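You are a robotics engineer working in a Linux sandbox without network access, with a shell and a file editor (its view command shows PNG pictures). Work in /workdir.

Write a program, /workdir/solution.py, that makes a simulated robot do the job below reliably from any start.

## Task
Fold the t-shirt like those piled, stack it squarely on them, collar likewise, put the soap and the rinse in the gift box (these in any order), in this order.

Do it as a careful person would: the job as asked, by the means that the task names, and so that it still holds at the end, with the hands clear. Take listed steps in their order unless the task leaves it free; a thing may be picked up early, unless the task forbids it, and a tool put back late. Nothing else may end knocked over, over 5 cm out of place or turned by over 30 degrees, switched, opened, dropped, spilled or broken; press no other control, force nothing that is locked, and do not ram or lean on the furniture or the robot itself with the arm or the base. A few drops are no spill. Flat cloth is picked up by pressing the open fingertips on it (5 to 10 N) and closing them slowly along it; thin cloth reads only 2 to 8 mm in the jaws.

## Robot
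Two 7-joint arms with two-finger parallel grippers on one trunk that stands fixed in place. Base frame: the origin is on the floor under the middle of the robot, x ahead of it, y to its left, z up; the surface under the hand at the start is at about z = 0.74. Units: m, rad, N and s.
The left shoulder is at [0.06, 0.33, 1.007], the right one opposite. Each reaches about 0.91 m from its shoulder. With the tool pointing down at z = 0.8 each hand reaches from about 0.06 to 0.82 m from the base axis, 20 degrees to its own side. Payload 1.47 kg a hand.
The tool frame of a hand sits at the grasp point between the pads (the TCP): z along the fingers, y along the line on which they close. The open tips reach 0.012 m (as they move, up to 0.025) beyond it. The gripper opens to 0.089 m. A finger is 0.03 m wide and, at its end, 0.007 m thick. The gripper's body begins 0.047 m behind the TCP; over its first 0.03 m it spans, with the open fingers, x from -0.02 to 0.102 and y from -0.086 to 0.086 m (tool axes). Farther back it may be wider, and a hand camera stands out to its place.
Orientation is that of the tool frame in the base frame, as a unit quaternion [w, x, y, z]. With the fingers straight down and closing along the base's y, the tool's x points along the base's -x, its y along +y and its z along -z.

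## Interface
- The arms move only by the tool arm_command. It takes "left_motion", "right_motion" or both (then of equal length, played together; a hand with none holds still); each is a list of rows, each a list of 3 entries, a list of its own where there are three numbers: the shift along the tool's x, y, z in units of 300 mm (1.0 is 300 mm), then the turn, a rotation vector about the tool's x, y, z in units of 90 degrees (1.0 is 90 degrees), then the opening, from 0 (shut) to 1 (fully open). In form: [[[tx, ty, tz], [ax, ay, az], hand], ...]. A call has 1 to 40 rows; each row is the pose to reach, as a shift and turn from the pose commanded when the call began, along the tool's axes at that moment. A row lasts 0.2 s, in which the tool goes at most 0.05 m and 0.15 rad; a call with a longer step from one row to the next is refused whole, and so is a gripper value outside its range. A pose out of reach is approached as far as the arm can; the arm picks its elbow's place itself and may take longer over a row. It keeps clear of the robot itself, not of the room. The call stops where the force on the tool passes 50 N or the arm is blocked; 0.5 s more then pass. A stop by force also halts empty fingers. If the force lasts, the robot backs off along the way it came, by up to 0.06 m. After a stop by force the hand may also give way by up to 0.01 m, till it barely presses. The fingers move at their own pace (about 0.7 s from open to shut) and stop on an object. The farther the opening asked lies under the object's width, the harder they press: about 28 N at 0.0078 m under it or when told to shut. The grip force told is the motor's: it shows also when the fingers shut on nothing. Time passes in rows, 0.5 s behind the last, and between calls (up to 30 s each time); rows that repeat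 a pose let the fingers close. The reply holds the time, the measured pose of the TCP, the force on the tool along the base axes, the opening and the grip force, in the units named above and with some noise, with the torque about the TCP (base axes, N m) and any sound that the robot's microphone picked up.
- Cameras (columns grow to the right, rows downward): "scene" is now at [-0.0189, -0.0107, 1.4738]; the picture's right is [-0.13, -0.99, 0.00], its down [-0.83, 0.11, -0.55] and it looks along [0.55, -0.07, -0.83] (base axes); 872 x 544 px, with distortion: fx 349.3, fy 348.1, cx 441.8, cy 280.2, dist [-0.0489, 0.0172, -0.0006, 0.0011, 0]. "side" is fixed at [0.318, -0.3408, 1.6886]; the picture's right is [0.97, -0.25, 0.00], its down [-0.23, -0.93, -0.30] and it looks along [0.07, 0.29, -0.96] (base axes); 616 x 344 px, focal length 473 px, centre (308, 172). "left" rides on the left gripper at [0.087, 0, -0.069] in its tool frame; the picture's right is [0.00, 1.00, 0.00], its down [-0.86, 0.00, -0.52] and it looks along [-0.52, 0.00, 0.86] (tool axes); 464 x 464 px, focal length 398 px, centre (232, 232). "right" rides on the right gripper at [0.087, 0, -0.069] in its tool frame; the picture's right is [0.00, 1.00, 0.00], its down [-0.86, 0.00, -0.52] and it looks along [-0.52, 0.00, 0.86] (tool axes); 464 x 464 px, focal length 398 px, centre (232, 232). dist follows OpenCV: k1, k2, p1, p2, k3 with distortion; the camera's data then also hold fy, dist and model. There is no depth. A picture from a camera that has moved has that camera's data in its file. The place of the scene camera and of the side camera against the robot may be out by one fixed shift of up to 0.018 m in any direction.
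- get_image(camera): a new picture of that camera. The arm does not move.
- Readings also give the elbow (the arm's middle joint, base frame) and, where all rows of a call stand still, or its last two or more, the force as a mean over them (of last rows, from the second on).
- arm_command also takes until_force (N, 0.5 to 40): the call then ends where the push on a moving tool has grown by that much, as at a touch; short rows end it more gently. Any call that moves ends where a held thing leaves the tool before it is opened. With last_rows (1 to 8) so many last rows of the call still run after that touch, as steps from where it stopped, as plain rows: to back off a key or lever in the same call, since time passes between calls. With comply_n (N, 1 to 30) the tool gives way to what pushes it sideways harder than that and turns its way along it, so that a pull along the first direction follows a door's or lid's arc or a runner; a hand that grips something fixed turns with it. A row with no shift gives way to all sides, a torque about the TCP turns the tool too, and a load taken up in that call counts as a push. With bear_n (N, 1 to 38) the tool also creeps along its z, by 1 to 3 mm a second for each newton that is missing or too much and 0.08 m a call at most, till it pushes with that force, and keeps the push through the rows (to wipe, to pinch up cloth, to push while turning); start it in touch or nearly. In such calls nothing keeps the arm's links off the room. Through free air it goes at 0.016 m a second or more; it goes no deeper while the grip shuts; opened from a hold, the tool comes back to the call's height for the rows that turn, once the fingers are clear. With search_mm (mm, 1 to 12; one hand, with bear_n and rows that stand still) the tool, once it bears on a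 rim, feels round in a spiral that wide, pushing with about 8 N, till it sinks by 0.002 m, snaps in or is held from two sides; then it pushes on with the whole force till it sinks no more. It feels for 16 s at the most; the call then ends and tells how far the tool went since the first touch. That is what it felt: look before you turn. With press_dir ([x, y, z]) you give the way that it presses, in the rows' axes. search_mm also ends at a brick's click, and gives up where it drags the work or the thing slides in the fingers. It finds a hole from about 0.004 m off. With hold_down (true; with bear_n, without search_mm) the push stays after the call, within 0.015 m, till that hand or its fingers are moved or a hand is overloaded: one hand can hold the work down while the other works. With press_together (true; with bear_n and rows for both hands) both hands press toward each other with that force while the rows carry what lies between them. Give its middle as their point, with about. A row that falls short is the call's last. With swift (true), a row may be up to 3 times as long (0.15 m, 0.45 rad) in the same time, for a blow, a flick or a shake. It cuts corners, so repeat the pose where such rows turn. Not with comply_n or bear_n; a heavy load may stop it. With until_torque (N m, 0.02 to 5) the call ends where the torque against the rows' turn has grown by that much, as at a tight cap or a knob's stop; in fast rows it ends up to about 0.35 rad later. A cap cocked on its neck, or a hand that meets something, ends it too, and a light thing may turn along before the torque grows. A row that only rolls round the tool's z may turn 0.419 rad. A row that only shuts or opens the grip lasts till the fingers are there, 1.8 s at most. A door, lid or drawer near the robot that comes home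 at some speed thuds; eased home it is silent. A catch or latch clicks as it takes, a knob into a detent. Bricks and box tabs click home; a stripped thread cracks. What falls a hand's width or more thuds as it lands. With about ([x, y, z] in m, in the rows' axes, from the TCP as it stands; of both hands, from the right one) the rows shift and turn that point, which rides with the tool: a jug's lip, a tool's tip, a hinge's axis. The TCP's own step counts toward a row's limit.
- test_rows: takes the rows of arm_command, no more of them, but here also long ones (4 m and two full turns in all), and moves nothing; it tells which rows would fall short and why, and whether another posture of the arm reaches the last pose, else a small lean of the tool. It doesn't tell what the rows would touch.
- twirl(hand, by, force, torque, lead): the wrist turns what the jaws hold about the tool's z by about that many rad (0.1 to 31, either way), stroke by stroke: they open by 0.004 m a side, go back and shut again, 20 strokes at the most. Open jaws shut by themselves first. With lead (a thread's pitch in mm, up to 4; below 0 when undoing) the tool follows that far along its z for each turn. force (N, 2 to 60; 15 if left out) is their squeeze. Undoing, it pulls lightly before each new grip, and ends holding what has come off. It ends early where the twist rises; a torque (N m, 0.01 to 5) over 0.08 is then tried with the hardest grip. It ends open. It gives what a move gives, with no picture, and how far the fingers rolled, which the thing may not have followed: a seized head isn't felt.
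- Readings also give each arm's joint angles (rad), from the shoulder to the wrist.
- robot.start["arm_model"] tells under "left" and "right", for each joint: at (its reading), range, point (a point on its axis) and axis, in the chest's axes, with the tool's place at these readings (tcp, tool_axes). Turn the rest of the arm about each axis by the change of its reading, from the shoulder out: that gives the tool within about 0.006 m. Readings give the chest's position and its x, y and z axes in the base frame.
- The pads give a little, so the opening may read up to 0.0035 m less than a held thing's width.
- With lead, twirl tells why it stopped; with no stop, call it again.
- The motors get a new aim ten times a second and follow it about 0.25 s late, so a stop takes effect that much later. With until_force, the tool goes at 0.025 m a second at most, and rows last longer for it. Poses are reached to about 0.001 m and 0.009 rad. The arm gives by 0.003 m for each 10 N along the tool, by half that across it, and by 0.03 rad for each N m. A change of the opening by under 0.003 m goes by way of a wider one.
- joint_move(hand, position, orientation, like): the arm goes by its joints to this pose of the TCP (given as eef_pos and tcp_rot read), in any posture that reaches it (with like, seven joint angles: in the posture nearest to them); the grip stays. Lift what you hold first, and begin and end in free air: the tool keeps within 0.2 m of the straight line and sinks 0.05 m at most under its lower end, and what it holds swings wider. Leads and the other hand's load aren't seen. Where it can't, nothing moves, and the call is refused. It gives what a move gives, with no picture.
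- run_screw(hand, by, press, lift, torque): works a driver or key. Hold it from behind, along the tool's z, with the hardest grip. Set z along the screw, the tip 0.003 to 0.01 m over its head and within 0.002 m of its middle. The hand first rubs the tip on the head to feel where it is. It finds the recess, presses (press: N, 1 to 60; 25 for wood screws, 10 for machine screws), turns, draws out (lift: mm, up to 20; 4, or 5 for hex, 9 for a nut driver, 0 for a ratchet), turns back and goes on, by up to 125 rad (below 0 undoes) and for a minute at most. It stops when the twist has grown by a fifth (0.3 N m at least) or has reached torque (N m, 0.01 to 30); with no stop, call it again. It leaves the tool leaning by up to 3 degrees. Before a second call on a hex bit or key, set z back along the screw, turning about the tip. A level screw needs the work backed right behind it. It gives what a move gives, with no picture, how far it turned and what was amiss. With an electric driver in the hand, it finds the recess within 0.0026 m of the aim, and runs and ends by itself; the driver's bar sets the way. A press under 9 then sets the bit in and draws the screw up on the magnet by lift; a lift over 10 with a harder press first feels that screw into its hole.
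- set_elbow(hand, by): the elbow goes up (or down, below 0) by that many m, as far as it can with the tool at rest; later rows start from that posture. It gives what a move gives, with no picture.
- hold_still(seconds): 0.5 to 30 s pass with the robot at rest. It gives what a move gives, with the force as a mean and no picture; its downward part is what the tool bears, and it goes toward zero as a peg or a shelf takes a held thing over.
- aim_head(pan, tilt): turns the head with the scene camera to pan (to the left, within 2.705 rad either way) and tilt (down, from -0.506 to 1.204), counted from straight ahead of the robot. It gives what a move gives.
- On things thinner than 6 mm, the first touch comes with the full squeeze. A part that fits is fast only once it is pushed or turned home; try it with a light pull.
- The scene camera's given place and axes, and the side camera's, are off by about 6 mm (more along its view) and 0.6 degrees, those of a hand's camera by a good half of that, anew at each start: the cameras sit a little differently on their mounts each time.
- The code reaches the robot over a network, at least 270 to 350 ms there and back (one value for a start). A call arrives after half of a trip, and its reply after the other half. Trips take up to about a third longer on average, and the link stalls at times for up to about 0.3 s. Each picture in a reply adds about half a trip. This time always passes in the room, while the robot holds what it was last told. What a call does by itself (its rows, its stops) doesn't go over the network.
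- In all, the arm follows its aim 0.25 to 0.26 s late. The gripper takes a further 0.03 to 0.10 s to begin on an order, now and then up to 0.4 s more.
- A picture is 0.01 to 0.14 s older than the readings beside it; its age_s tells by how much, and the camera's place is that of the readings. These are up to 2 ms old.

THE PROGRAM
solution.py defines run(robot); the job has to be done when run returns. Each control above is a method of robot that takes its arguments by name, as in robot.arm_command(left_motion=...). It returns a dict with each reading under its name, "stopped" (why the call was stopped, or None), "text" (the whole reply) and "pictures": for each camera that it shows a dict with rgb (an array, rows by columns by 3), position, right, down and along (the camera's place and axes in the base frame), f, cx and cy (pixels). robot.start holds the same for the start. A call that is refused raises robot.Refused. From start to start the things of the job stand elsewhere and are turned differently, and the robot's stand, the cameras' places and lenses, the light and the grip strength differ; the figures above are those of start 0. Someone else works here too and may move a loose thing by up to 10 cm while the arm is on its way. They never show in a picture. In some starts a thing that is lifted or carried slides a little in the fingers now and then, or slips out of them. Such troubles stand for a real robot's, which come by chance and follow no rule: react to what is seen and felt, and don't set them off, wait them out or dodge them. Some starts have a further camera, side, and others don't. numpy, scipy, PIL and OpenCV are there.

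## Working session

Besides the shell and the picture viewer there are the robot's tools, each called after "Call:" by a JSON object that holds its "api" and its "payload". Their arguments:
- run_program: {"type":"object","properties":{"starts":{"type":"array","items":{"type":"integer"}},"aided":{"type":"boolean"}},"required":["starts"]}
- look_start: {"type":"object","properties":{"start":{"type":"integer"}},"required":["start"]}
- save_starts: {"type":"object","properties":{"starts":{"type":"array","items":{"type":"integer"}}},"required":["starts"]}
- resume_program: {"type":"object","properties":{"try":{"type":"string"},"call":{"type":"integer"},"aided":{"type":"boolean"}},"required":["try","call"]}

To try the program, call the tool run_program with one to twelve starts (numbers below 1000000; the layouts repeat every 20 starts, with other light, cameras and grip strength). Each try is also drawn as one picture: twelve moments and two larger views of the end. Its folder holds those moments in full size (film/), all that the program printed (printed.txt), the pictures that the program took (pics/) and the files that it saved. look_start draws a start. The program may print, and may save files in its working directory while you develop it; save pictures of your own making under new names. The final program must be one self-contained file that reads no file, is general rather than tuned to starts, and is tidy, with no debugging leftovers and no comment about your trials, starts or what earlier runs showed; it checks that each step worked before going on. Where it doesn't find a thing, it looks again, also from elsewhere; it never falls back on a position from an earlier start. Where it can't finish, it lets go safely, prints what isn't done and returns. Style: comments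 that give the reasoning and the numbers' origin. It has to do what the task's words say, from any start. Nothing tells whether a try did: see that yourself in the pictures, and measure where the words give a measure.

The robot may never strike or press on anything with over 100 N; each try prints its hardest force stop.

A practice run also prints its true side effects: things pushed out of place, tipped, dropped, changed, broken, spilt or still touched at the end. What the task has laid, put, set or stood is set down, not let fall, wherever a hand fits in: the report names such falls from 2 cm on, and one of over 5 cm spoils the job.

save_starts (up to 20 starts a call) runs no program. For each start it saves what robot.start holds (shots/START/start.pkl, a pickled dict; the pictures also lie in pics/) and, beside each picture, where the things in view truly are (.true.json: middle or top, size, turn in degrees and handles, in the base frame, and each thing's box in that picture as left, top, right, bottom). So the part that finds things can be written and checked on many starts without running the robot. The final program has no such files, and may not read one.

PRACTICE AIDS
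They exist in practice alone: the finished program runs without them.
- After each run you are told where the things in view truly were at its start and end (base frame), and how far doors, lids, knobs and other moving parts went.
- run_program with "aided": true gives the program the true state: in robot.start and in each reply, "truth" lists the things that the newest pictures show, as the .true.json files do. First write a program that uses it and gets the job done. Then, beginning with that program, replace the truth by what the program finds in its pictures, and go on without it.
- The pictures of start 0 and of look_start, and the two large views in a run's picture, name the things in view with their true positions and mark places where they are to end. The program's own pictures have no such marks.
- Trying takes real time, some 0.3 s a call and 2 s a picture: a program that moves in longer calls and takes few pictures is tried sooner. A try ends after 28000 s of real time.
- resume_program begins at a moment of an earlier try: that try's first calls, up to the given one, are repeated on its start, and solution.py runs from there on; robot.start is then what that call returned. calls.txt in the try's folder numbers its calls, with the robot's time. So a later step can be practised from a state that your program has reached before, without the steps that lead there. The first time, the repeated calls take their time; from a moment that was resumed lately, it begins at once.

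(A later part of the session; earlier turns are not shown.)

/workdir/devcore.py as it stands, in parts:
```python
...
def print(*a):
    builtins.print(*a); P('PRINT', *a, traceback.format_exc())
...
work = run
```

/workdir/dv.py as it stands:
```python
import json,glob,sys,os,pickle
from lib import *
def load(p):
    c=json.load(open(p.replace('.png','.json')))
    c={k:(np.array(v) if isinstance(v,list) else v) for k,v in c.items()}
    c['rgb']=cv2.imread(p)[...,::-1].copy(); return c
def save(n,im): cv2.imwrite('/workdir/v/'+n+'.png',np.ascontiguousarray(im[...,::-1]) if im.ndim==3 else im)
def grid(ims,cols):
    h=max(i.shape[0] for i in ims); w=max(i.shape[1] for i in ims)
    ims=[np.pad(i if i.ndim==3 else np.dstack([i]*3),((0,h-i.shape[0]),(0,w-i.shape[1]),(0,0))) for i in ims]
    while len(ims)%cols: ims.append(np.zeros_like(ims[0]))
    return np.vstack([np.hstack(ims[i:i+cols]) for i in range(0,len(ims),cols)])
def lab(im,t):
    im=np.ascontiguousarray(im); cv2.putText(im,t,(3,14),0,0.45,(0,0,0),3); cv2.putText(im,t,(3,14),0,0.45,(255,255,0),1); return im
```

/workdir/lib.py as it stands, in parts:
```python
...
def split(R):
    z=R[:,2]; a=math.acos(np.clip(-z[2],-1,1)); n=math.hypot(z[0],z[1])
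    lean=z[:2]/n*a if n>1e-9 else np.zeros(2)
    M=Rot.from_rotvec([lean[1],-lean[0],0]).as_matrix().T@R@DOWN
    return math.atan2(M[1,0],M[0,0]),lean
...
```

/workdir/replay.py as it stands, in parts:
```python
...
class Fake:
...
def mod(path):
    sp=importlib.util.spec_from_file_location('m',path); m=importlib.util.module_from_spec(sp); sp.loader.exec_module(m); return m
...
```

Call:
{"api": "run_program", "payload": {"starts": [500,501,502,503,504,505,506,507,508,509,510,511]}}

```text
start 500: the program ran to its end; ended at 385 s after 180 calls; force stops 0; side effects: none; picture: runs/028_start500/film.png
truly, at the start (base frame, m): tie-dyed t-shirt middle [0.455, 0.016, 0.772], its own corners (two of the hem, then the upper outer ends) [[0.534, 0.02, 0.741], [0.462, 0.012, 0.741], [0.406, 0.114, 0.741], [0.51, -0.061, 0.741]], the middle of its top edge [0.371, 0.038, 0.745], 21% lying open; soap middle [0.541, -0.335, 0.761], turned -105.0 degrees; gift box top [0.348, -0.294, 0.753], turned -93.0 degrees; rinse middle [0.579, -0.168, 0.758], turned 179.0 degrees; gift box middle [0.348, -0.294, 0.766], turned -93.0 degrees; gift board middle [0.418, -0.297, 0.744], turned -93.0 degrees; bandana middle [0.586, -0.46, 0.765], its own corners [[0.565, -0.48, 0.741], [0.492, -0.407, 0.747], [0.572, -0.509, 0.765], [0.708, -0.466, 0.741]], 17% lying open
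truly, at the end (base frame, m): tie-dyed t-shirt middle [0.429, 0.399, 0.826], its own corners (two of the hem, then the upper outer ends) [[0.535, 0.408, 0.822], [0.505, 0.363, 0.828], [0.428, 0.374, 0.838], [0.453, 0.364, 0.82]], the middle of its top edge [0.527, 0.361, 0.814], 25% lying open; soap middle [0.383, -0.315, 0.765], turned -94.0 degrees; gift box top [0.348, -0.294, 0.753], turned -93.0 degrees; rinse middle [0.316, -0.295, 0.771], turned -4.0 degrees; bandana middle [0.586, -0.46, 0.765], its own corners [[0.565, -0.48, 0.741], [0.492, -0.407, 0.747], [0.572, -0.509, 0.765], [0.708, -0.466, 0.741]], 17% lying open; folded stock shirt middle [0.422, 0.398, 0.801], turned -114.0 degrees; folded stock shirt middle [0.419, 0.393, 0.78], turned -113.0 degrees; folded stock shirt middle [0.429, 0.397, 0.759], turned -115.0 degrees; market board middle [0.426, 0.395, 0.744], turned -114.0 degrees; gift board middle [0.418, -0.297, 0.744], turned -93.0 degrees; gift box middle [0.348, -0.294, 0.766], turned -93.0 degrees

start 501: the program ran to its end; ended at 359 s after 165 calls; force stops 0; side effects: none; picture: runs/028_start501/film.png
truly, at the start (base frame, m): tie-dyed t-shirt middle [0.511, 0.084, 0.772], its own corners (two of the hem, then the upper outer ends) [[0.432, 0.08, 0.741], [0.504, 0.088, 0.741], [0.56, -0.014, 0.741], [0.456, 0.161, 0.741]], the middle of its top edge [0.595, 0.062, 0.745], 20% lying open; soap middle [0.6, -0.248, 0.761], turned -6.0 degrees; gift box top [0.428, -0.24, 0.753], turned -91.0 degrees; rinse middle [0.615, -0.181, 0.785], turned 94.0 degrees; gift box middle [0.428, -0.24, 0.766], turned -91.0 degrees; gift board middle [0.498, -0.242, 0.744], turned -91.0 degrees; bandana middle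 [0.636, -0.41, 0.765], its own corners [[0.615, -0.43, 0.741], [0.542, -0.357, 0.747], [0.622, -0.459, 0.765], [0.758, -0.416, 0.741]], 17% lying open; folded stock shirt middle [0.484, 0.439, 0.801], turned -64.0 degrees; folded stock shirt middle [0.485, 0.433, 0.78], turned -63.0 degrees
truly, at the end (base frame, m): tie-dyed t-shirt middle [0.452, 0.429, 0.828], its own corners (two of the hem, then the upper outer ends) [[0.509, 0.474, 0.823], [0.512, 0.458, 0.817], [0.509, 0.377, 0.82], [0.417, 0.492, 0.823]], the middle of its top edge [0.565, 0.471, 0.813], 26% lying open; soap middle [0.457, -0.257, 0.765], turned -92.0 degrees; gift box top [0.428, -0.24, 0.753], turned -91.0 degrees; rinse middle [0.391, -0.238, 0.789], turned 94.0 degrees; bandana middle [0.636, -0.41, 0.765], its own corners [[0.615, -0.43, 0.741], [0.542, -0.357, 0.747], [0.622, -0.459, 0.765], [0.758, -0.416, 0.741]], 17% lying open; folded stock shirt middle [0.483, 0.439, 0.801], turned -64.0 degrees; folded stock shirt middle [0.485, 0.433, 0.78], turned -63.0 degrees; folded stock shirt middle [0.492, 0.438, 0.759], turned -66.0 degrees; market board middle [0.488, 0.44, 0.744], turned -64.0 degrees; gift board middle [0.498, -0.242, 0.744], turned -91.0 degrees; gift box middle [0.428, -0.24, 0.766], turned -91.0 degrees

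start 502: the program ran to its end; ended at 490 s after 222 calls; force stops 0; side effects: none; picture: runs/028_start502/film.png
truly, at the start (base frame, m): tie-dyed t-shirt middle [0.555, -0.084, 0.772], its own corners (two of the hem, then the upper outer ends) [[0.634, -0.079, 0.741], [0.562, -0.088, 0.741], [0.506, 0.014, 0.741], [0.61, -0.161, 0.741]], the middle of its top edge [0.471, -0.062, 0.745], 21% lying open; soap middle [0.632, -0.292, 0.758], turned 132.0 degrees; gift box top [0.431, -0.393, 0.753], turned -89.0 degrees; rinse middle [0.666, -0.431, 0.785], turned -140.0 degrees; folded stock shirt middle [0.525, 0.205, 0.801], turned -87.0 degrees; folded stock shirt middle [0.524, 0.199, 0.78], turned -86.0 degrees; folded stock shirt middle [0.536, 0.206, 0.759], turned -89.0 degrees; market board middle [0.529, 0.204, 0.744], turned -87.0 degrees; gift box middle [0.431, -0.393, 0.766], turned -89.0 degrees; gift board middle [0.501, -0.392, 0.744], turned -89.0 degrees
truly, at the end (base frame, m): tie-dyed t-shirt middle [0.521, 0.206, 0.824], its own corners (two of the hem, then the upper outer ends) [[0.622, 0.217, 0.821], [0.61, 0.194, 0.826], [0.545, 0.207, 0.835], [0.534, 0.224, 0.824]], the middle of its top edge [0.628, 0.23, 0.821], 27% lying open; soap middle [0.408, -0.415, 0.765], turned 90.0 degrees; gift box top [0.431, -0.397, 0.753], turned -90.0 degrees; rinse middle [0.472, -0.384, 0.789], turned -95.0 degrees; bandana middle [0.686, -0.56, 0.765], its own corners [[0.665, -0.58, 0.741], [0.592, -0.507, 0.747], [0.672, -0.609, 0.765], [0.809, -0.566, 0.741]], 17% lying open; gift board middle [0.501, -0.392, 0.744], turned -89.0 degrees; folded stock shirt middle [0.524, 0.205, 0.801], turned -87.0 degrees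; gift box middle [0.431, -0.397, 0.766], turned -90.0 degrees; folded stock shirt middle [0.524, 0.199, 0.78], turned -86.0 degrees; folded stock shirt middle [0.536, 0.206, 0.759], turned -89.0 degrees; market board middle [0.529, 0.204, 0.744], turned -87.0 degrees

start 503: the program ran to its end; ended at 368 s after 166 calls; force stops 0; side effects: none; picture: runs/028_start503/film.png
truly, at the start (base frame, m): tie-dyed t-shirt middle [0.511, 0.034, 0.772], its own corners (two of the hem, then the upper outer ends) [[0.432, 0.03, 0.741], [0.504, 0.038, 0.741], [0.56, -0.064, 0.741], [0.456, 0.111, 0.741]], the middle of its top edge [0.595, 0.012, 0.745], 20% lying open; soap middle [0.591, -0.113, 0.752], turned 98.0 degrees; gift box top [0.388, -0.302, 0.753], turned -89.0 degrees; rinse middle [0.501, -0.359, 0.785], turned -171.0 degrees; gift box middle [0.388, -0.302, 0.766], turned -89.0 degrees; gift board middle [0.458, -0.301, 0.744], turned -89.0 degrees; folded stock shirt middle [0.451, 0.428, 0.801], turned -98.0 degrees; folded stock shirt middle [0.449, 0.422, 0.78], turned -97.0 degrees; folded stock shirt middle [0.459, 0.418, 0.759], turned -100.0 degrees; market board middle [0.455, 0.426, 0.744], turned -98.0 degrees
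truly, at the end (base frame, m): tie-dyed t-shirt middle [0.446, 0.428, 0.825], its own corners (two of the hem, then the upper outer ends) [[0.553, 0.467, 0.813], [0.531, 0.418, 0.827], [0.509, 0.451, 0.828], [0.442, 0.468, 0.831]], the middle of its top edge [0.556, 0.41, 0.813], 27% lying open; soap middle [0.419, -0.32, 0.765], turned 90.0 degrees; gift box top [0.388, -0.302, 0.753], turned -89.0 degrees; rinse middle [0.352, -0.294, 0.789], turned -149.0 degrees; bandana middle [0.636, -0.46, 0.765], its own corners [[0.615, -0.48, 0.741], [0.542, -0.407, 0.747], [0.622, -0.509, 0.765], [0.758, -0.466, 0.741]], 17% lying open; folded stock shirt middle [0.451, 0.428, 0.801], turned -98.0 degrees; folded stock shirt middle [0.449, 0.422, 0.78], turned -97.0 degrees; folded stock shirt middle [0.459, 0.418, 0.759], turned -100.0 degrees; market board middle [0.455, 0.426, 0.744], turned -98.0 degrees; gift board middle [0.458, -0.301, 0.744], turned -89.0 degrees; gift box middle [0.388, -0.302, 0.766], turned -89.0 degrees

start 504: the program ran to its end; ended at 395 s after 177 calls; force stops 0; side effects: none; picture: runs/028_start504/film.png
truly, at the start (base frame, m): tie-dyed t-shirt middle [0.461, 0.034, 0.772], its own corners (two of the hem, then the upper outer ends) [[0.382, 0.03, 0.741], [0.454, 0.038, 0.741], [0.51, -0.064, 0.741], [0.406, 0.111, 0.741]], the middle of its top edge [0.545, 0.012, 0.745], 20% lying open; soap middle [0.454, -0.135, 0.752], turned 34.0 degrees; gift box top [0.355, -0.31, 0.753], turned -88.0 degrees; rinse middle [0.472, -0.336, 0.785], turned -168.0 degrees; bandana middle [0.586, -0.46, 0.765], its own corners [[0.565, -0.48, 0.741], [0.492, -0.407, 0.747], [0.572, -0.509, 0.765], [0.708,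 -0.466, 0.741]], 17% lying open; gift board middle [0.425, -0.308, 0.744], turned -88.0 degrees; gift box middle [0.355, -0.31, 0.766], turned -88.0 degrees; folded stock shirt middle [0.421, 0.338, 0.801], turned -68.0 degrees; folded stock shirt middle [0.422, 0.332, 0.78], turned -67.0 degrees
truly, at the end (base frame, m): tie-dyed t-shirt middle [0.416, 0.336, 0.825], its own corners (two of the hem, then the upper outer ends) [[0.491, 0.413, 0.823], [0.468, 0.354, 0.828], [0.415, 0.327, 0.824], [0.425, 0.393, 0.83]], the middle of its top edge [0.518, 0.366, 0.813], 27% lying open; soap middle [0.322, -0.322, 0.765], turned -88.0 degrees; gift box top [0.355, -0.31, 0.753], turned -88.0 degrees; rinse middle [0.39, -0.311, 0.789], turned -167.0 degrees; bandana middle [0.586, -0.46, 0.765], its own corners [[0.565, -0.48, 0.741], [0.492, -0.407, 0.747], [0.572, -0.509, 0.765], [0.708, -0.466, 0.741]], 17% lying open; folded stock shirt middle [0.421, 0.337, 0.801], turned -68.0 degrees; folded stock shirt middle [0.422, 0.332, 0.78], turned -67.0 degrees; folded stock shirt middle [0.43, 0.339, 0.759], turned -70.0 degrees; market board middle [0.425, 0.338, 0.744], turned -68.0 degrees; gift board middle [0.425, -0.308, 0.744], turned -88.0 degrees; gift box middle [0.355, -0.31, 0.766], turned -88.0 degrees

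start 505: the program ran to its end; ended at 408 s after 186 calls; force stops 0; side effects: none; picture: runs/028_start505/film.png
truly, at the start (base frame, m): tie-dyed t-shirt middle [0.461, 0.084, 0.772], its own corners (two of the hem, then the upper outer ends) [[0.382, 0.08, 0.741], [0.454, 0.088, 0.741], [0.51, -0.014, 0.741], [0.406, 0.161, 0.741]], the middle of its top edge [0.545, 0.062, 0.745], 20% lying open; soap middle [0.596, -0.143, 0.757], turned 165.0 degrees; gift box top [0.34, -0.207, 0.753], turned -97.0 degrees; rinse middle [0.466, -0.158, 0.785], turned -150.0 degrees; gift box middle [0.34, -0.207, 0.766], turned -97.0 degrees; gift board middle [0.409, -0.215, 0.744], turned -97.0 degrees; bandana middle [0.586, -0.41, 0.765], its own corners [[0.565, -0.43, 0.741], [0.492, -0.357, 0.747], [0.572, -0.459, 0.765], [0.708, -0.416, 0.741]], 17% lying open
truly, at the end (base frame, m): tie-dyed t-shirt middle [0.416, 0.475, 0.825], its own corners (two of the hem, then the upper outer ends) [[0.555, 0.523, 0.809], [0.497, 0.438, 0.819], [0.416, 0.465, 0.837], [0.391, 0.475, 0.824]], the middle of its top edge [0.523, 0.461, 0.819], 26% lying open; soap middle [0.367, -0.227, 0.765], turned -97.0 degrees; gift box top [0.34, -0.207, 0.753], turned -97.0 degrees; rinse middle [0.303, -0.192, 0.789], turned -156.0 degrees; bandana middle [0.586, -0.41, 0.765], its own corners [[0.565, -0.43, 0.741], [0.492, -0.357, 0.747], [0.572, -0.459, 0.765], [0.708, -0.416, 0.741]], 17% lying open; folded stock shirt middle [0.409, 0.48, 0.801], turned -104.0 degrees; folded stock shirt middle [0.407, 0.475, 0.78], turned -103.0 degrees; folded stock shirt middle [0.417, 0.474, 0.759], turned -106.0 degrees; market board middle [0.414, 0.478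, 0.744], turned -104.0 degrees; gift board middle [0.409, -0.215, 0.744], turned -97.0 degrees

start 506: the program ran to its end; ended at 368 s after 165 calls; force stops 0; side effects: none; picture: runs/028_start506/film.png
truly, at the start (base frame, m): tie-dyed t-shirt middle [0.455, 0.016, 0.772], its own corners (two of the hem, then the upper outer ends) [[0.534, 0.021, 0.741], [0.462, 0.012, 0.741], [0.406, 0.114, 0.741], [0.51, -0.061, 0.741]], the middle of its top edge [0.371, 0.038, 0.745], 21% lying open; soap middle [0.596, -0.292, 0.759], turned -88.0 degrees; gift box top [0.348, -0.273, 0.753], turned -88.0 degrees; rinse middle [0.564, -0.217, 0.785], turned -61.0 degrees; bandana middle [0.586, -0.46, 0.765], its own corners [[0.565, -0.48, 0.741], [0.492, -0.407, 0.747], [0.572, -0.509, 0.765], [0.708, -0.466, 0.741]], 17% lying open; gift box middle [0.348, -0.273, 0.766], turned -88.0 degrees; gift board middle [0.418, -0.271, 0.744], turned -88.0 degrees
truly, at the end (base frame, m): tie-dyed t-shirt middle [0.43, 0.413, 0.825], its own corners (two of the hem, then the upper outer ends) [[0.547, 0.426, 0.815], [0.506, 0.374, 0.824], [0.46, 0.404, 0.82], [0.469, 0.46, 0.825]], the middle of its top edge [0.525, 0.361, 0.816], 27% lying open; soap middle [0.316, -0.286, 0.765], turned -88.0 degrees; gift box top [0.348, -0.273, 0.753], turned -88.0 degrees; rinse middle [0.385, -0.258, 0.789], turned -35.0 degrees; bandana middle [0.586, -0.46, 0.765], its own corners [[0.565, -0.48, 0.741], [0.492, -0.407, 0.747], [0.572, -0.509, 0.765], [0.708, -0.466, 0.741]], 17% lying open; folded stock shirt middle [0.423, 0.417, 0.801], turned -109.0 degrees; folded stock shirt middle [0.42, 0.411, 0.78], turned -107.0 degrees; folded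 stock shirt middle [0.43, 0.413, 0.759], turned -110.0 degrees; market board middle [0.427, 0.414, 0.744], turned -109.0 degrees; gift board middle [0.418, -0.271, 0.744], turned -88.0 degrees; gift box middle [0.348, -0.273, 0.766], turned -88.0 degrees

start 507: the program ran to its end; ended at 393 s after 176 calls; force stops 0; side effects: none; picture: runs/028_start507/film.png
truly, at the start (base frame, m): tie-dyed t-shirt middle [0.555, -0.084, 0.772], its own corners (two of the hem, then the upper outer ends) [[0.634, -0.079, 0.741], [0.562, -0.088, 0.741], [0.506, 0.014, 0.741], [0.61, -0.161, 0.741]], the middle of its top edge [0.471, -0.062, 0.745], 21% lying open; soap middle [0.658, -0.453, 0.761], turned 30.0 degrees; gift box top [0.463, -0.405, 0.753], turned -88.0 degrees; rinse middle [0.657, -0.297, 0.776], turned 76.0 degrees; gift box middle [0.463, -0.405, 0.766], turned -88.0 degrees; folded stock shirt middle [0.54, 0.322, 0.801], turned -92.0 degrees; gift board middle [0.533, -0.403, 0.744], turned -88.0 degrees; folded stock shirt middle [0.539, 0.317, 0.78], turned -91.0 degrees; folded stock shirt middle [0.549, 0.318, 0.759], turned -94.0 degrees; market board middle [0.544, 0.321, 0.744], turned -92.0 degrees
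truly, at the end (base frame, m): tie-dyed t-shirt middle [0.538, 0.322, 0.825], its own corners (two of the hem, then the upper outer ends) [[0.613, 0.337, 0.821], [0.606, 0.302, 0.827], [0.567, 0.315, 0.823], [0.572, 0.372, 0.824]], the middle of its top edge [0.65, 0.317, 0.812], 29% lying open; soap middle [0.436, -0.418, 0.765], turned 92.0 degrees; gift box top [0.463, -0.405, 0.753], turned -88.0 degrees; rinse middle [0.498, -0.406, 0.789], turned 101.0 degrees; folded stock shirt middle [0.539, 0.322, 0.801], turned -92.0 degrees; folded stock shirt middle [0.538, 0.317, 0.78], turned -91.0 degrees; bandana middle [0.686, -0.56, 0.765], its own corners [[0.665, -0.58, 0.741], [0.592, -0.507, 0.747], [0.672, -0.609, 0.765], [0.809, -0.566, 0.741]], 17% lying open; folded stock shirt middle [0.549, 0.318, 0.759], turned -94.0 degrees; gift board middle [0.533, -0.403, 0.744], turned -88.0 degrees; market board middle [0.544, 0.321, 0.744], turned -92.0 degrees; gift box middle [0.463, -0.405, 0.766], turned -88.0 degrees

start 508: the program ran to its end; ended at 374 s after 166 calls; force stops 0; side effects: none; picture: runs/028_start508/film.png
truly, at the start (base frame, m): tie-dyed t-shirt middle [0.455, -0.034, 0.772], its own corners (two of the hem, then the upper outer ends) [[0.534, -0.03, 0.741], [0.462, -0.038, 0.741], [0.406, 0.064, 0.741], [0.51, -0.111, 0.741]], the middle of its top edge [0.371, -0.012, 0.745], 21% lying open; soap middle [0.586, -0.302, 0.758], turned -127.0 degrees; gift box top [0.332, -0.334, 0.753], turned -92.0 degrees; rinse middle [0.398, -0.469, 0.758], turned 174.0 degrees; gift box middle [0.332, -0.334, 0.766], turned -92.0 degrees; gift board middle [0.402, -0.337, 0.744], turned -92.0 degrees; bandana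 middle [0.586, -0.51, 0.765], its own corners [[0.565, -0.53, 0.741], [0.492, -0.457, 0.747], [0.572, -0.559, 0.765], [0.708, -0.516, 0.741]], 17% lying open; folded stock shirt middle [0.437, 0.366, 0.801], turned -115.0 degrees
truly, at the end (base frame, m): tie-dyed t-shirt middle [0.437, 0.367, 0.826], its own corners (two of the hem, then the upper outer ends) [[0.537, 0.348, 0.827], [0.505, 0.327, 0.817], [0.413, 0.338, 0.829], [0.495, 0.373, 0.825]], the middle of its top edge [0.537, 0.321, 0.822], 25% lying open; soap middle [0.362, -0.349, 0.765], turned -94.0 degrees; gift box top [0.329, -0.334, 0.753], turned -93.0 degrees; rinse middle [0.294, -0.328, 0.771], turned -3.0 degrees; bandana middle [0.586, -0.51, 0.765], its own corners [[0.565, -0.53, 0.741], [0.492, -0.457, 0.747], [0.572, -0.559, 0.765], [0.708, -0.516, 0.741]], 17% lying open; folded stock shirt middle [0.437, 0.366, 0.801], turned -115.0 degrees; folded stock shirt middle [0.434, 0.361, 0.78], turned -114.0 degrees; folded stock shirt middle [0.443, 0.366, 0.759], turned -116.0 degrees; market board middle [0.441, 0.363, 0.744], turned -115.0 degrees; gift board middle [0.402, -0.337, 0.744], turned -92.0 degrees; gift box middle [0.329, -0.334, 0.766], turned -93.0 degrees

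start 509: the program ran to its end; ended at 444 s after 201 calls; force stops 0; side effects: none; picture: runs/028_start509/film.png
truly, at the start (base frame, m): tie-dyed t-shirt middle [0.561, -0.066, 0.772], its own corners (two of the hem, then the upper outer ends) [[0.482, -0.07, 0.741], [0.554, -0.062, 0.741], [0.61, -0.164, 0.741], [0.506, 0.011, 0.741]], the middle of its top edge [0.645, -0.088, 0.745], 20% lying open; soap middle [0.696, -0.449, 0.758], turned 87.0 degrees; gift box top [0.446, -0.399, 0.753], turned -93.0 degrees; rinse middle [0.599, -0.464, 0.785], turned -41.0 degrees; gift box middle [0.446, -0.399, 0.766], turned -93.0 degrees; gift board middle [0.516, -0.403, 0.744], turned -93.0 degrees; bandana middle [0.686, -0.56, 0.765], its own corners [[0.665, -0.58, 0.741], [0.592, -0.507, 0.747], [0.672, -0.609, 0.765], [0.809, -0.566, 0.741]], 17% lying open; folded stock shirt middle [0.506, 0.214, 0.801], turned -106.0 degrees; folded stock shirt middle [0.503, 0.208, 0.78], turned -105.0 degrees; folded stock shirt middle [0.513, 0.209, 0.759], turned -108.0 degrees; market board middle [0.509, 0.211, 0.744], turned -106.0 degrees
truly, at the end (base frame, m): tie-dyed t-shirt middle [0.506, 0.227, 0.823], its own corners (two of the hem, then the upper outer ends) [[0.632, 0.274, 0.823], [0.595, 0.139, 0.823], [0.51, 0.214, 0.831], [0.522, 0.228, 0.816]], the middle of its top edge [0.604, 0.208, 0.821], 27% lying open; soap middle [0.486, -0.409, 0.765], turned 176.0 degrees; gift box top [0.446, -0.403, 0.753], turned -93.0 degrees; rinse middle [0.423, -0.402, 0.789], turned 45.0 degrees; bandana middle [0.686, -0.56, 0.765], its own corners [[0.665, -0.58, 0.741], [0.592, -0.507, 0.747], [0.672, -0.609, 0.765], [0.809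, -0.566, 0.741]], 17% lying open; gift board middle [0.516, -0.403, 0.744], turned -93.0 degrees; gift box middle [0.446, -0.403, 0.766], turned -93.0 degrees; folded stock shirt middle [0.506, 0.214, 0.801], turned -106.0 degrees; folded stock shirt middle [0.503, 0.208, 0.78], turned -105.0 degrees; folded stock shirt middle [0.513, 0.209, 0.759], turned -108.0 degrees; market board middle [0.509, 0.211, 0.744], turned -106.0 degrees

start 510: the program ran to its end; ended at 429 s after 191 calls; force stops 1, the hardest at 50 N; side effects: none; picture: runs/028_start510/film.png
truly, at the start (base frame, m): tie-dyed t-shirt middle [0.461, -0.066, 0.772], its own corners (two of the hem, then the upper outer ends) [[0.382, -0.07, 0.741], [0.454, -0.062, 0.741], [0.51, -0.164, 0.741], [0.406, 0.011, 0.741]], the middle of its top edge [0.545, -0.088, 0.745], 20% lying open; soap middle [0.458, -0.242, 0.752], turned 67.0 degrees; gift box top [0.372, -0.39, 0.753], turned -93.0 degrees; rinse middle [0.489, -0.342, 0.785], turned -112.0 degrees; gift box middle [0.372, -0.39, 0.766], turned -93.0 degrees; gift board middle [0.442, -0.394, 0.744], turned -93.0 degrees; bandana middle [0.586, -0.56, 0.765], its own corners [[0.565, -0.58, 0.741], [0.492, -0.507, 0.747], [0.572, -0.609, 0.765], [0.708, -0.566, 0.741]], 17% lying open; folded stock shirt middle [0.414, 0.282, 0.801], turned -81.0 degrees; folded stock shirt middle [0.414, 0.276, 0.78], turned -80.0 degrees
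truly, at the end (base frame, m): tie-dyed t-shirt middle [0.414, 0.288, 0.825], its own corners (two of the hem, then the upper outer ends) [[0.47, 0.33, 0.823], [0.488, 0.285, 0.819], [0.484, 0.259, 0.821], [0.444, 0.35, 0.824]], the middle of its top edge [0.53, 0.286, 0.811], 28% lying open; soap middle [0.402, -0.412, 0.765], turned 86.0 degrees; gift box top [0.372, -0.391, 0.753], turned -94.0 degrees; rinse middle [0.335, -0.384, 0.789], turned -94.0 degrees; bandana middle [0.586, -0.56, 0.765], its own corners [[0.565, -0.58, 0.741], [0.492, -0.507, 0.747], [0.572, -0.609, 0.765], [0.708, -0.566, 0.741]], 17% lying open; gift board middle [0.442, -0.394, 0.744], turned -93.0 degrees; folded stock shirt middle [0.414, 0.282, 0.801], turned -81.0 degrees; folded stock shirt middle [0.414, 0.276, 0.78], turned -80.0 degrees; folded stock shirt middle [0.425, 0.288, 0.759], turned -82.0 degrees; gift box middle [0.372, -0.391, 0.766], turned -94.0 degrees; market board middle [0.418, 0.282, 0.744], turned -81.0 degrees

start 511: the program ran to its end; ended at 1296 s after 537 calls; force stops 0; side effects: none; picture: runs/028_start511/film.png
truly, at the start (base frame, m): tie-dyed t-shirt middle [0.461, 0.084, 0.772], its own corners (two of the hem, then the upper outer ends) [[0.382, 0.08, 0.741], [0.454, 0.088, 0.741], [0.51, -0.014, 0.741], [0.406, 0.161, 0.741]], the middle of its top edge [0.545, 0.062, 0.745], 20% lying open; soap middle [0.471, -0.241, 0.761], turned -74.0 degrees; gift box top [0.476, -0.123, 0.75], turned -80.0 degrees; rinse middle [0.705, -0.3, 0.776], turned -85.0 degrees; gift board middle [0.403, -0.243, 0.744], turned -92.0 degrees; gift box middle [0.476, -0.122, 0.763], turned -80.0 degrees; folded stock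 shirt middle [0.401, 0.429, 0.801], turned -107.0 degrees; folded stock shirt middle [0.399, 0.424, 0.78], turned -106.0 degrees; bandana middle [0.586, -0.41, 0.765], its own corners [[0.565, -0.43, 0.741], [0.492, -0.357, 0.747], [0.572, -0.459, 0.765], [0.708, -0.416, 0.741]], 17% lying open; folded stock shirt middle [0.408, 0.424, 0.759], turned -108.0 degrees
truly, at the end (base frame, m): tie-dyed t-shirt middle [0.412, 0.432, 0.827], its own corners (two of the hem, then the upper outer ends) [[0.529, 0.479, 0.816], [0.475, 0.373, 0.828], [0.473, 0.443, 0.835], [0.415, 0.528, 0.797]], the middle of its top edge [0.501, 0.407, 0.813], 27% lying open; soap middle [0.448, -0.137, 0.763], turned -80.0 degrees; gift box top [0.476, -0.12, 0.75], turned -81.0 degrees; rinse middle [0.512, -0.107, 0.785], turned -74.0 degrees; bandana middle [0.586, -0.41, 0.765], its own corners [[0.565, -0.43, 0.741], [0.492, -0.357, 0.747], [0.572, -0.459, 0.765], [0.708, -0.416, 0.741]], 17% lying open; folded stock shirt middle [0.399, 0.43, 0.801], turned -106.0 degrees; folded stock shirt middle [0.397, 0.425, 0.78], turned -105.0 degrees; folded stock shirt middle [0.407, 0.425, 0.759], turned -107.0 degrees; market board middle [0.405, 0.427, 0.744], turned -107.0 degrees; gift board middle [0.404, -0.24, 0.744], turned -92.0 degrees; gift box middle [0.477, -0.119, 0.763], turned -81.0 degrees
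```

```bash
cd /workdir; cat runs/028_*/printed.txt | head; cat > ends.py <<'E'
"""Sheet of each try's last picture from above the pile, and of the box."""
import sys,glob,json,cv2,numpy as np
tiles=[]
for d in sorted(glob.glob('runs/'+sys.argv[1])):
    l=sorted(glob.glob(d+'/pics/*_left.png'))[-1]; r=sorted(glob.glob(d+'/pics/*_right.png'))[-1]
    a=cv2.resize(cv2.imread(l)[70:390,72:392],(300,300)); b=cv2.resize(cv2.imread(r)[60:400,120:345],(198,300))
    tiles.append(cv2.putText(np.hstack([a,b]),d.split('start')[-1],(4,18),0,0.6,(0,0,255),2))
while len(tiles)%3: tiles.append(0*tiles[0])
cv2.imwrite('v/a.png',np.vstack([np.hstack(tiles[i:i+3]) for i in range(0,len(tiles),3)]))
E
python ends.py '028_*'; grep -n -i -v -E "^[0-9]+ [0-9.]+ s (arm_command|get_image|joint_move|aim_head)$" runs/028_start510/calls.txt | head
```

```text
(no output)
```

View /workdir/v/a.png

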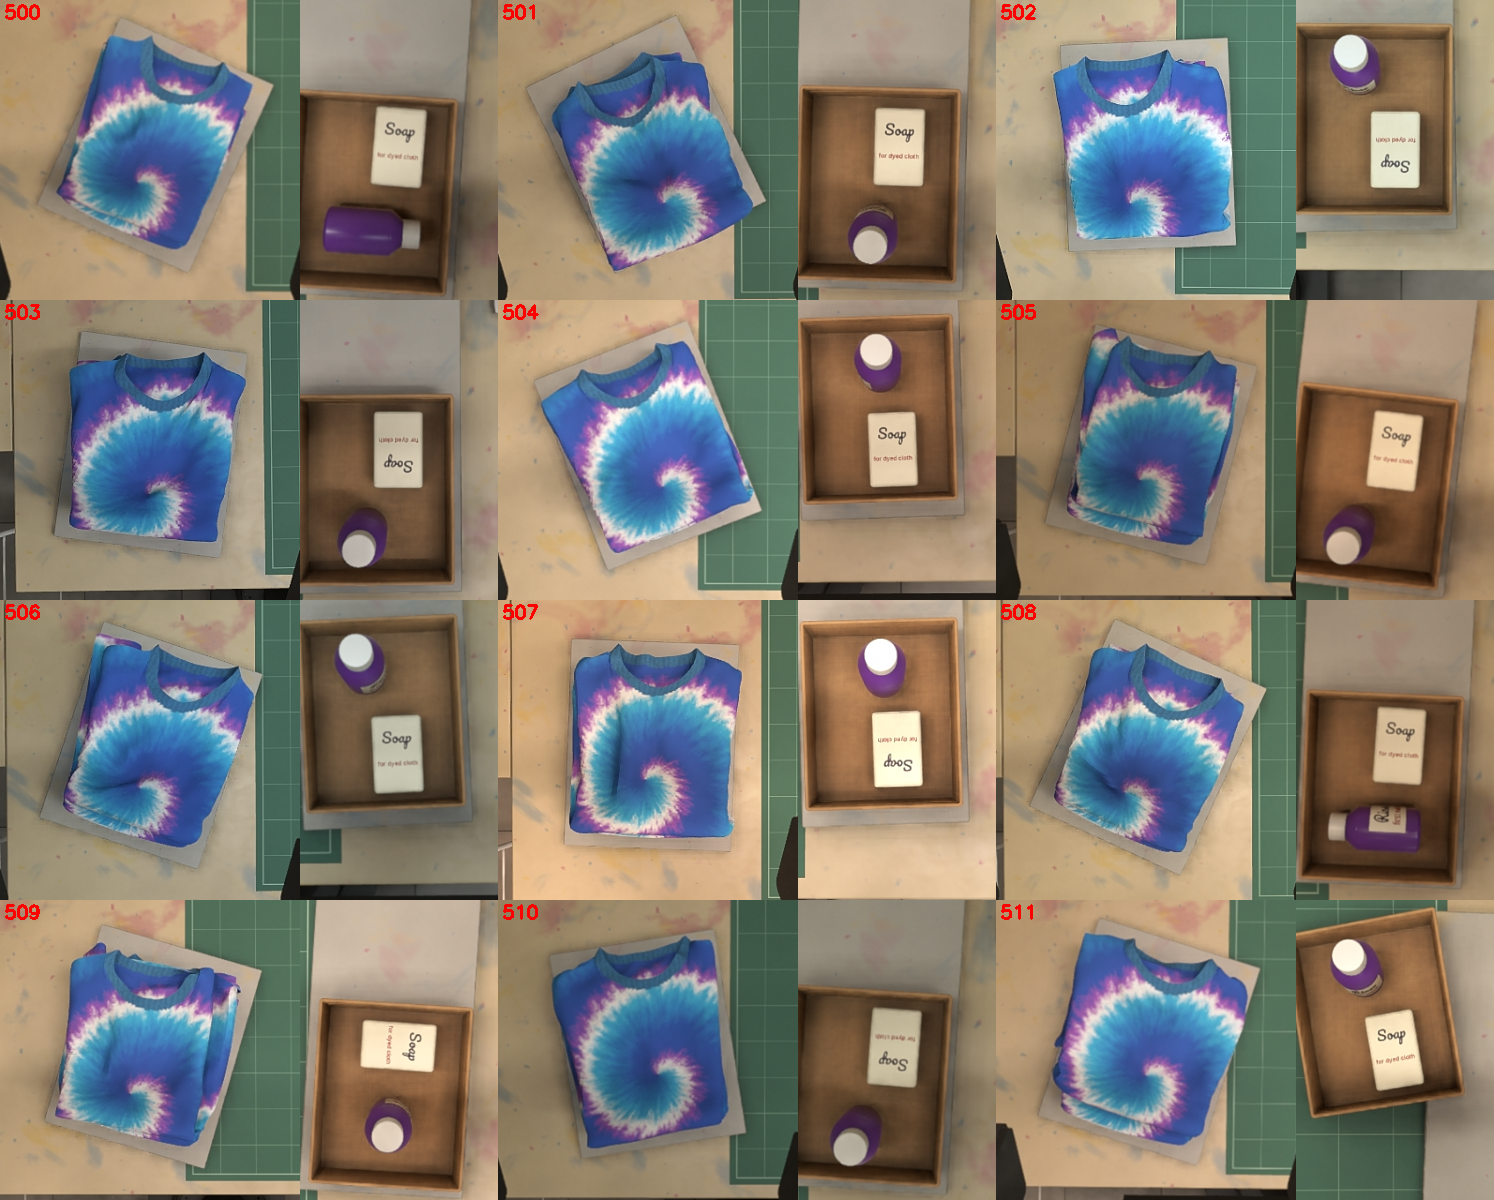

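View /workdir/runs/028_start510/film.png

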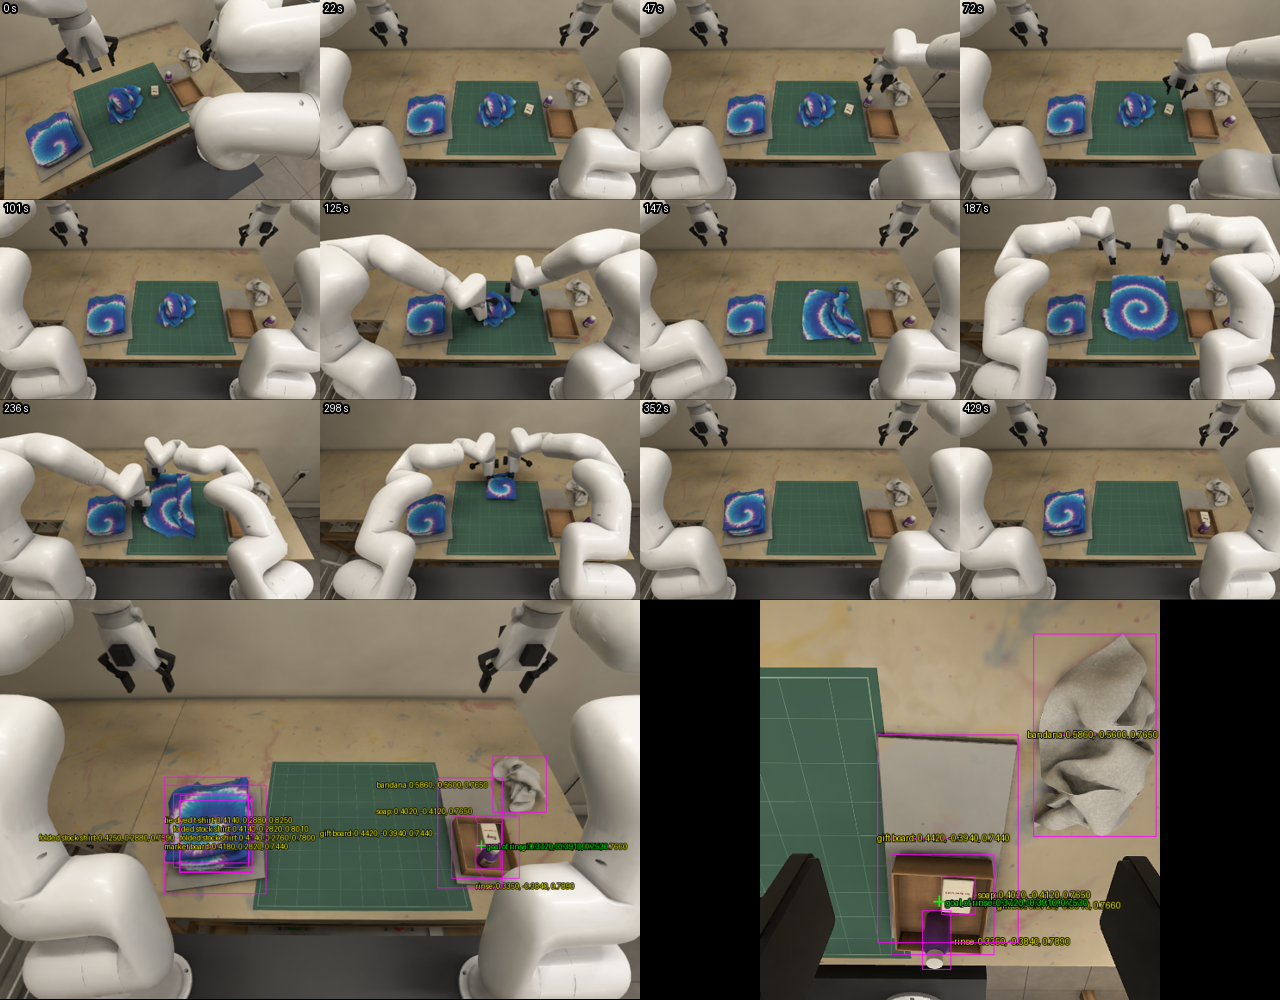

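```bash
cd /workdir; cat replay.py; cat > lefts.py <<'E'
"""Sheet of a try's hand-camera pictures: lefts.py RUN_startN first last [size]"""
import sys,glob,json,cv2,numpy as np
fs=[f for f in sorted(glob.glob(f'runs/{sys.argv[1]}/pics/*.png'),key=lambda f:int(f.split('/')[-1].split('_')[0])) if 'scene' not in f and 'side' not in f]
fs=fs[int(sys.argv[2]):int(sys.argv[3])]; s=int(sys.argv[4]) if len(sys.argv)>4 else 190
t=[cv2.putText(cv2.resize(cv2.imread(f),(s,s),interpolation=cv2.INTER_AREA),f.split('/')[-1][:5],(3,14),0,0.5,(0,0,255),1) for f in fs]
n=1520//s
while len(t)%n: t.append(0*t[0])
cv2.imwrite('v/a.png',np.vstack([np.hstack(t[i:i+n]) for i in range(0,len(t),n)]))
E
python lefts.py 028_start511 14 70
```

```text
import sys,pickle,os,json,glob,math,importlib.util,numpy as np,cv2
from scipy.spatial.transform import Rotation
from dv import load
norm=np.linalg.norm
class End(BaseException): pass
class Fake:
    class Refused(Exception): pass
    def __init__(s,d):
        s.start=pickle.load(open(f'/workdir/shots/{int(d[-3:])%20}/start.pkl','rb')); s.r=dict(s.start); s.r['stopped']=None; s.calls=[]
        s.pics=sorted((f for f in glob.glob(d+'/pics/*.png') if not os.path.basename(f).startswith('000')),key=lambda f:int(os.path.basename(f).split('_')[0]))
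    def aim_head(s,**k): return s.r
    def joint_move(s,**k): return s.r
    def get_image(s,camera):
        if not s.pics or camera not in s.pics[0]: raise End(f'picture {camera} vs {s.pics[:1]}')
        f=s.pics.pop(0); s.calls.append(('pic',os.path.basename(f))); return dict(s.r,pictures={camera:load(f)})
    def arm_command(s,**k):
        r=dict(s.r,stopped=None,text=''); width=0.004; f=sys._getframe(); names=[]
        while f:
            o=f.f_locals.get('self'); names.append(f.f_code.co_name)
            if type(o).__name__=='Gift' and o.size is not None: width=o.size[1]-0.001
            f=f.f_back
        for h in ('left','right'):
            if h+'_motion' not in k: continue
            m=k[h+'_motion']; assert len(m)<=40
            w,x,y,z=r[h+'_tcp_rot']; R=Rotation.from_quat([x,y,z,w]); pp=np.zeros(3); pr=Rotation.identity(); f=3 if k.get('swift') else 1
            for t,a,g in m:
                t=np.array(t)*0.3; q=Rotation.from_rotvec(np.array(a)*math.pi/2)
                assert norm(t-pp)<=0.05*f and (pr.inv()*q).magnitude()<=0.15*f; pp,pr=t,q
            r[h+'_eef_pos']=(np.array(r[h+'_eef_pos'])+R.apply(pp)).tolist(); q=(R*pr).as_quat(); r[h+'_tcp_rot']=[q[3],*q[:3]]; r[h+'_finger_gap']=max(g*0.089,width); n=len(m)
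        s.calls.append(('/'.join(names[2:5]),{a:(np.array([[*x[0],*x[1],x[2]] for x in b]) if 'motion' in a else b) for a,b in k.items()}))
        r['t']+=0.2*n+0.8; s.r=r; return r
def mod(path):
    sp=importlib.util.spec_from_file_location('m',path); m=importlib.util.module_from_spec(sp); sp.loader.exec_module(m); return m
def go(path,d):
    m=mod(path); r=Fake(d); why='done'
    try: (getattr(m,'work',None) or m.run)(r)
    except End as e: why=str(e)[:60]
    return r.calls,why
if __name__=='__main__':
  for d in sys.argv[2:]:
    d='/workdir/runs/'+d; os.makedirs('/tmp/f',exist_ok=True); os.chdir('/tmp/f')
    (a,wa),(b,wb)=go('/workdir/old/core14.py',d),go('/workdir/'+sys.argv[1],d); diffs=[]
    for i,(x,y) in enumerate(zip(a,b)):
        if x[0]=='pic' or y[0]=='pic':
            if x!=y if x[0]==y[0] else True: diffs.append((i,x[0],y[0])); break
        elif x[1].keys()!=y[1].keys() or any(np.shape(x[1][k])!=np.shape(y[1][k]) or np.abs(np.array(x[1][k],float)-y[1][k]).max()>1e-4 for k in x[1]): diffs.append((i,y[0]))
    print(d[-3:],len(a),len(b),wa,'|',wb,'| diffs',len(diffs),[q for q in diffs if 'travel' not in q[1]][:5] or diffs[:3])
```

View /workdir/v/a.png

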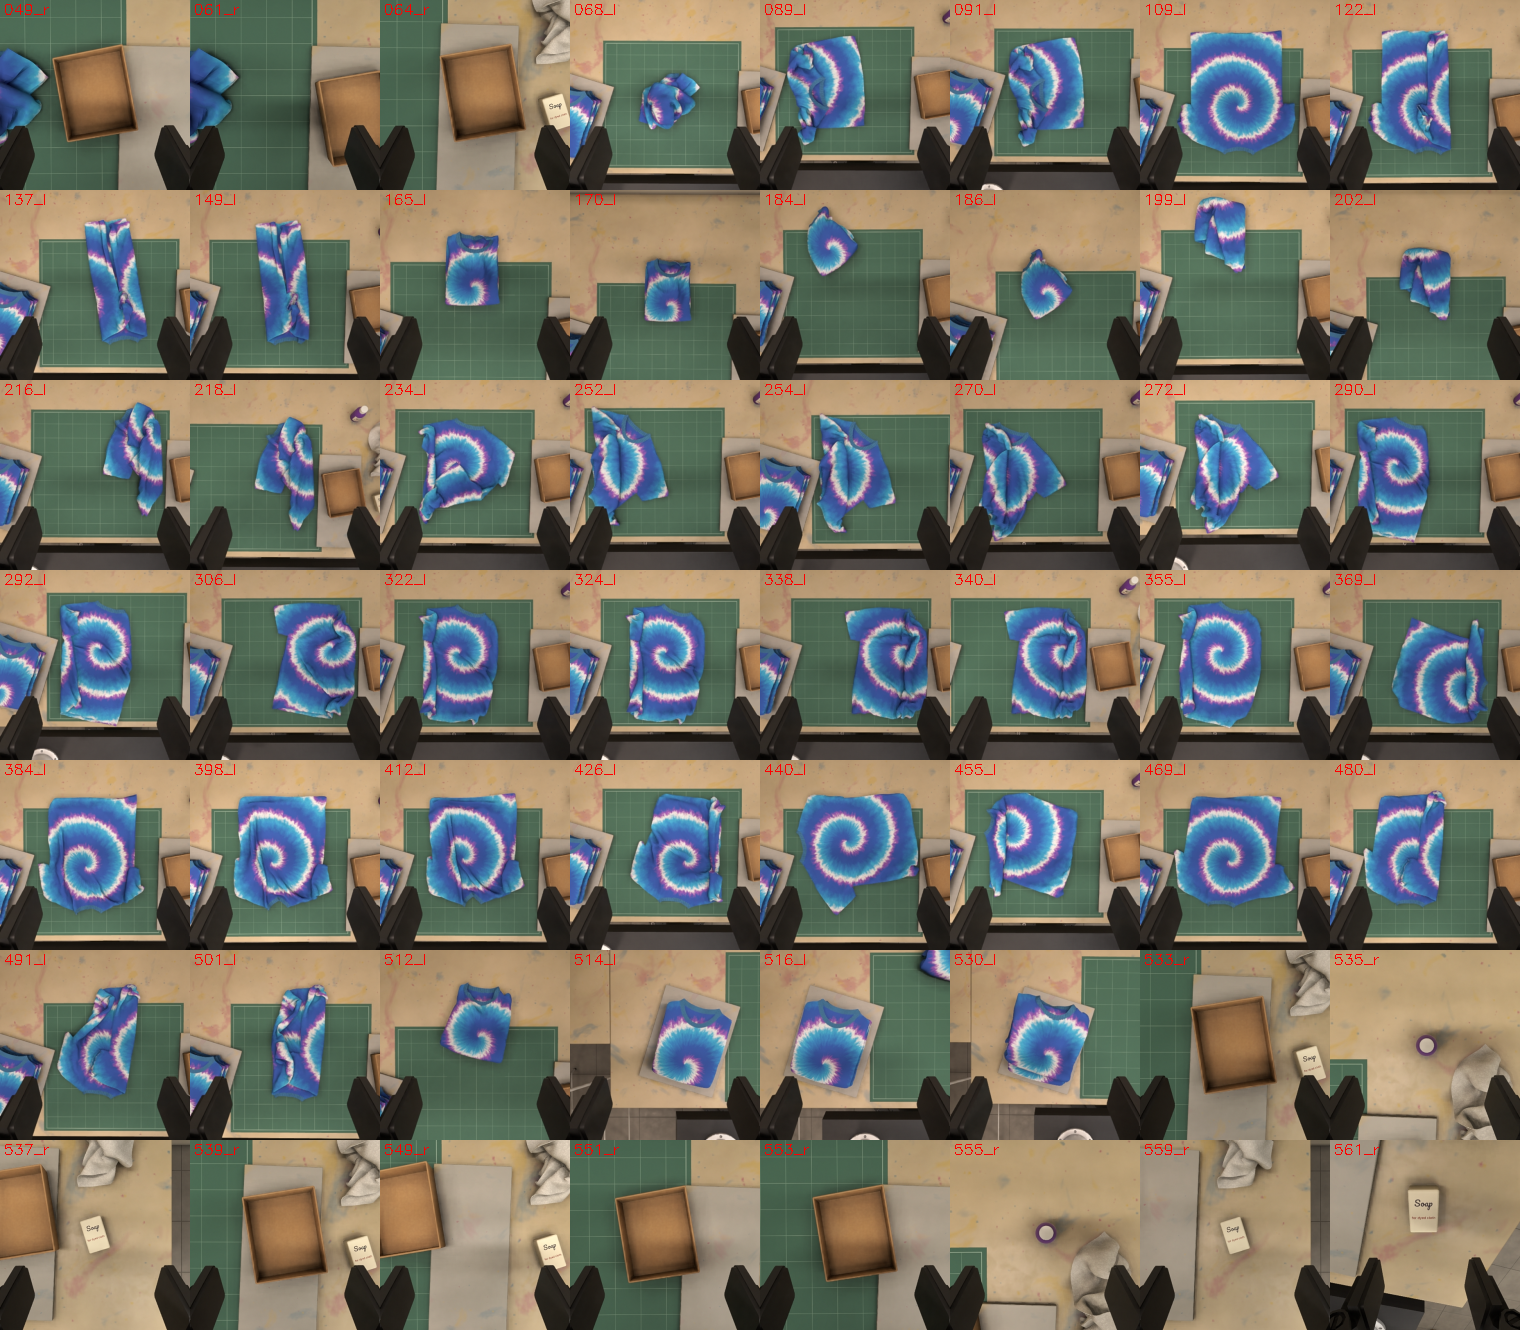

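```bash
cd /workdir; cat > rp.py <<'E'
"""Dry replay of a try's pictures with dev logging; lists calls with the real durations."""
import sys,os
from replay import *
for d in sys.argv[1:]:
    w='/tmp/f/'+d; os.makedirs(w,exist_ok=True); os.chdir(w)
    if os.path.exists('log.txt'): os.remove('log.txt')
    Fake.start_text=''
    m=mod('/workdir/devcore.py'); r=Fake('/workdir/runs/'+d); r.start['text']=''; r.r['text']=''
    try: m.work(r)
    except End as e: print('end',e)
    pickle.dump(r.calls,open('calls.pkl','wb'))
E
python rp.py 028_start510 028_start511 028_start501 2>&1 | tail -5
python - <<'E'
import pickle,numpy as np
c=pickle.load(open('/tmp/f/028_start510/calls.pkl','rb'))
real=[l.split() for l in open('/workdir/runs/028_start510/calls.txt') if l[0].isdigit() and ('arm_command' in l or 'get_image' in l)]
allr=[l.split() for l in open('/workdir/runs/028_start510/calls.txt') if l[0].isdigit()]
t={x[0]:float(x[1])-float(y[1]) for x,y in zip(allr[1:],allr)}
i=0;j=0
# align by pictures
segs=[[]];rs=[[]]
for x in c:
    if x[0]=='pic': segs.append([])
    else: segs[-1].append(x)
for x in real:
    if x[3]=='get_image': rs.append([])
    else: rs[-1].append(x)
for a,b in zip(segs,rs):
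    if len(a)!=len(b): print([(q[0].split('/')[0 if 'haul' not in q[0] else 1],max(len(v) for k,v in q[1].items() if 'motion' in k)) for q in a],'\n   real',[(q[0],round(t[q[0]],1)) for q in b])
E
```

```text
[('w', 2)] 
   real [('68', 3.4), ('69', 2.8)]
[('w', 7), ('w', 8), ('w', 2), ('w', 1), ('w', 6), ('haul', 15), ('w', 4), ('w', 2), ('w', 7), ('w', 8)] 
   real [('107', 2.6), ('108', 3.2), ('109', 2.1), ('110', 2.2), ('111', 2.3), ('112', 3.1), ('113', 1.4), ('114', 3.3), ('115', 3.2)]
```

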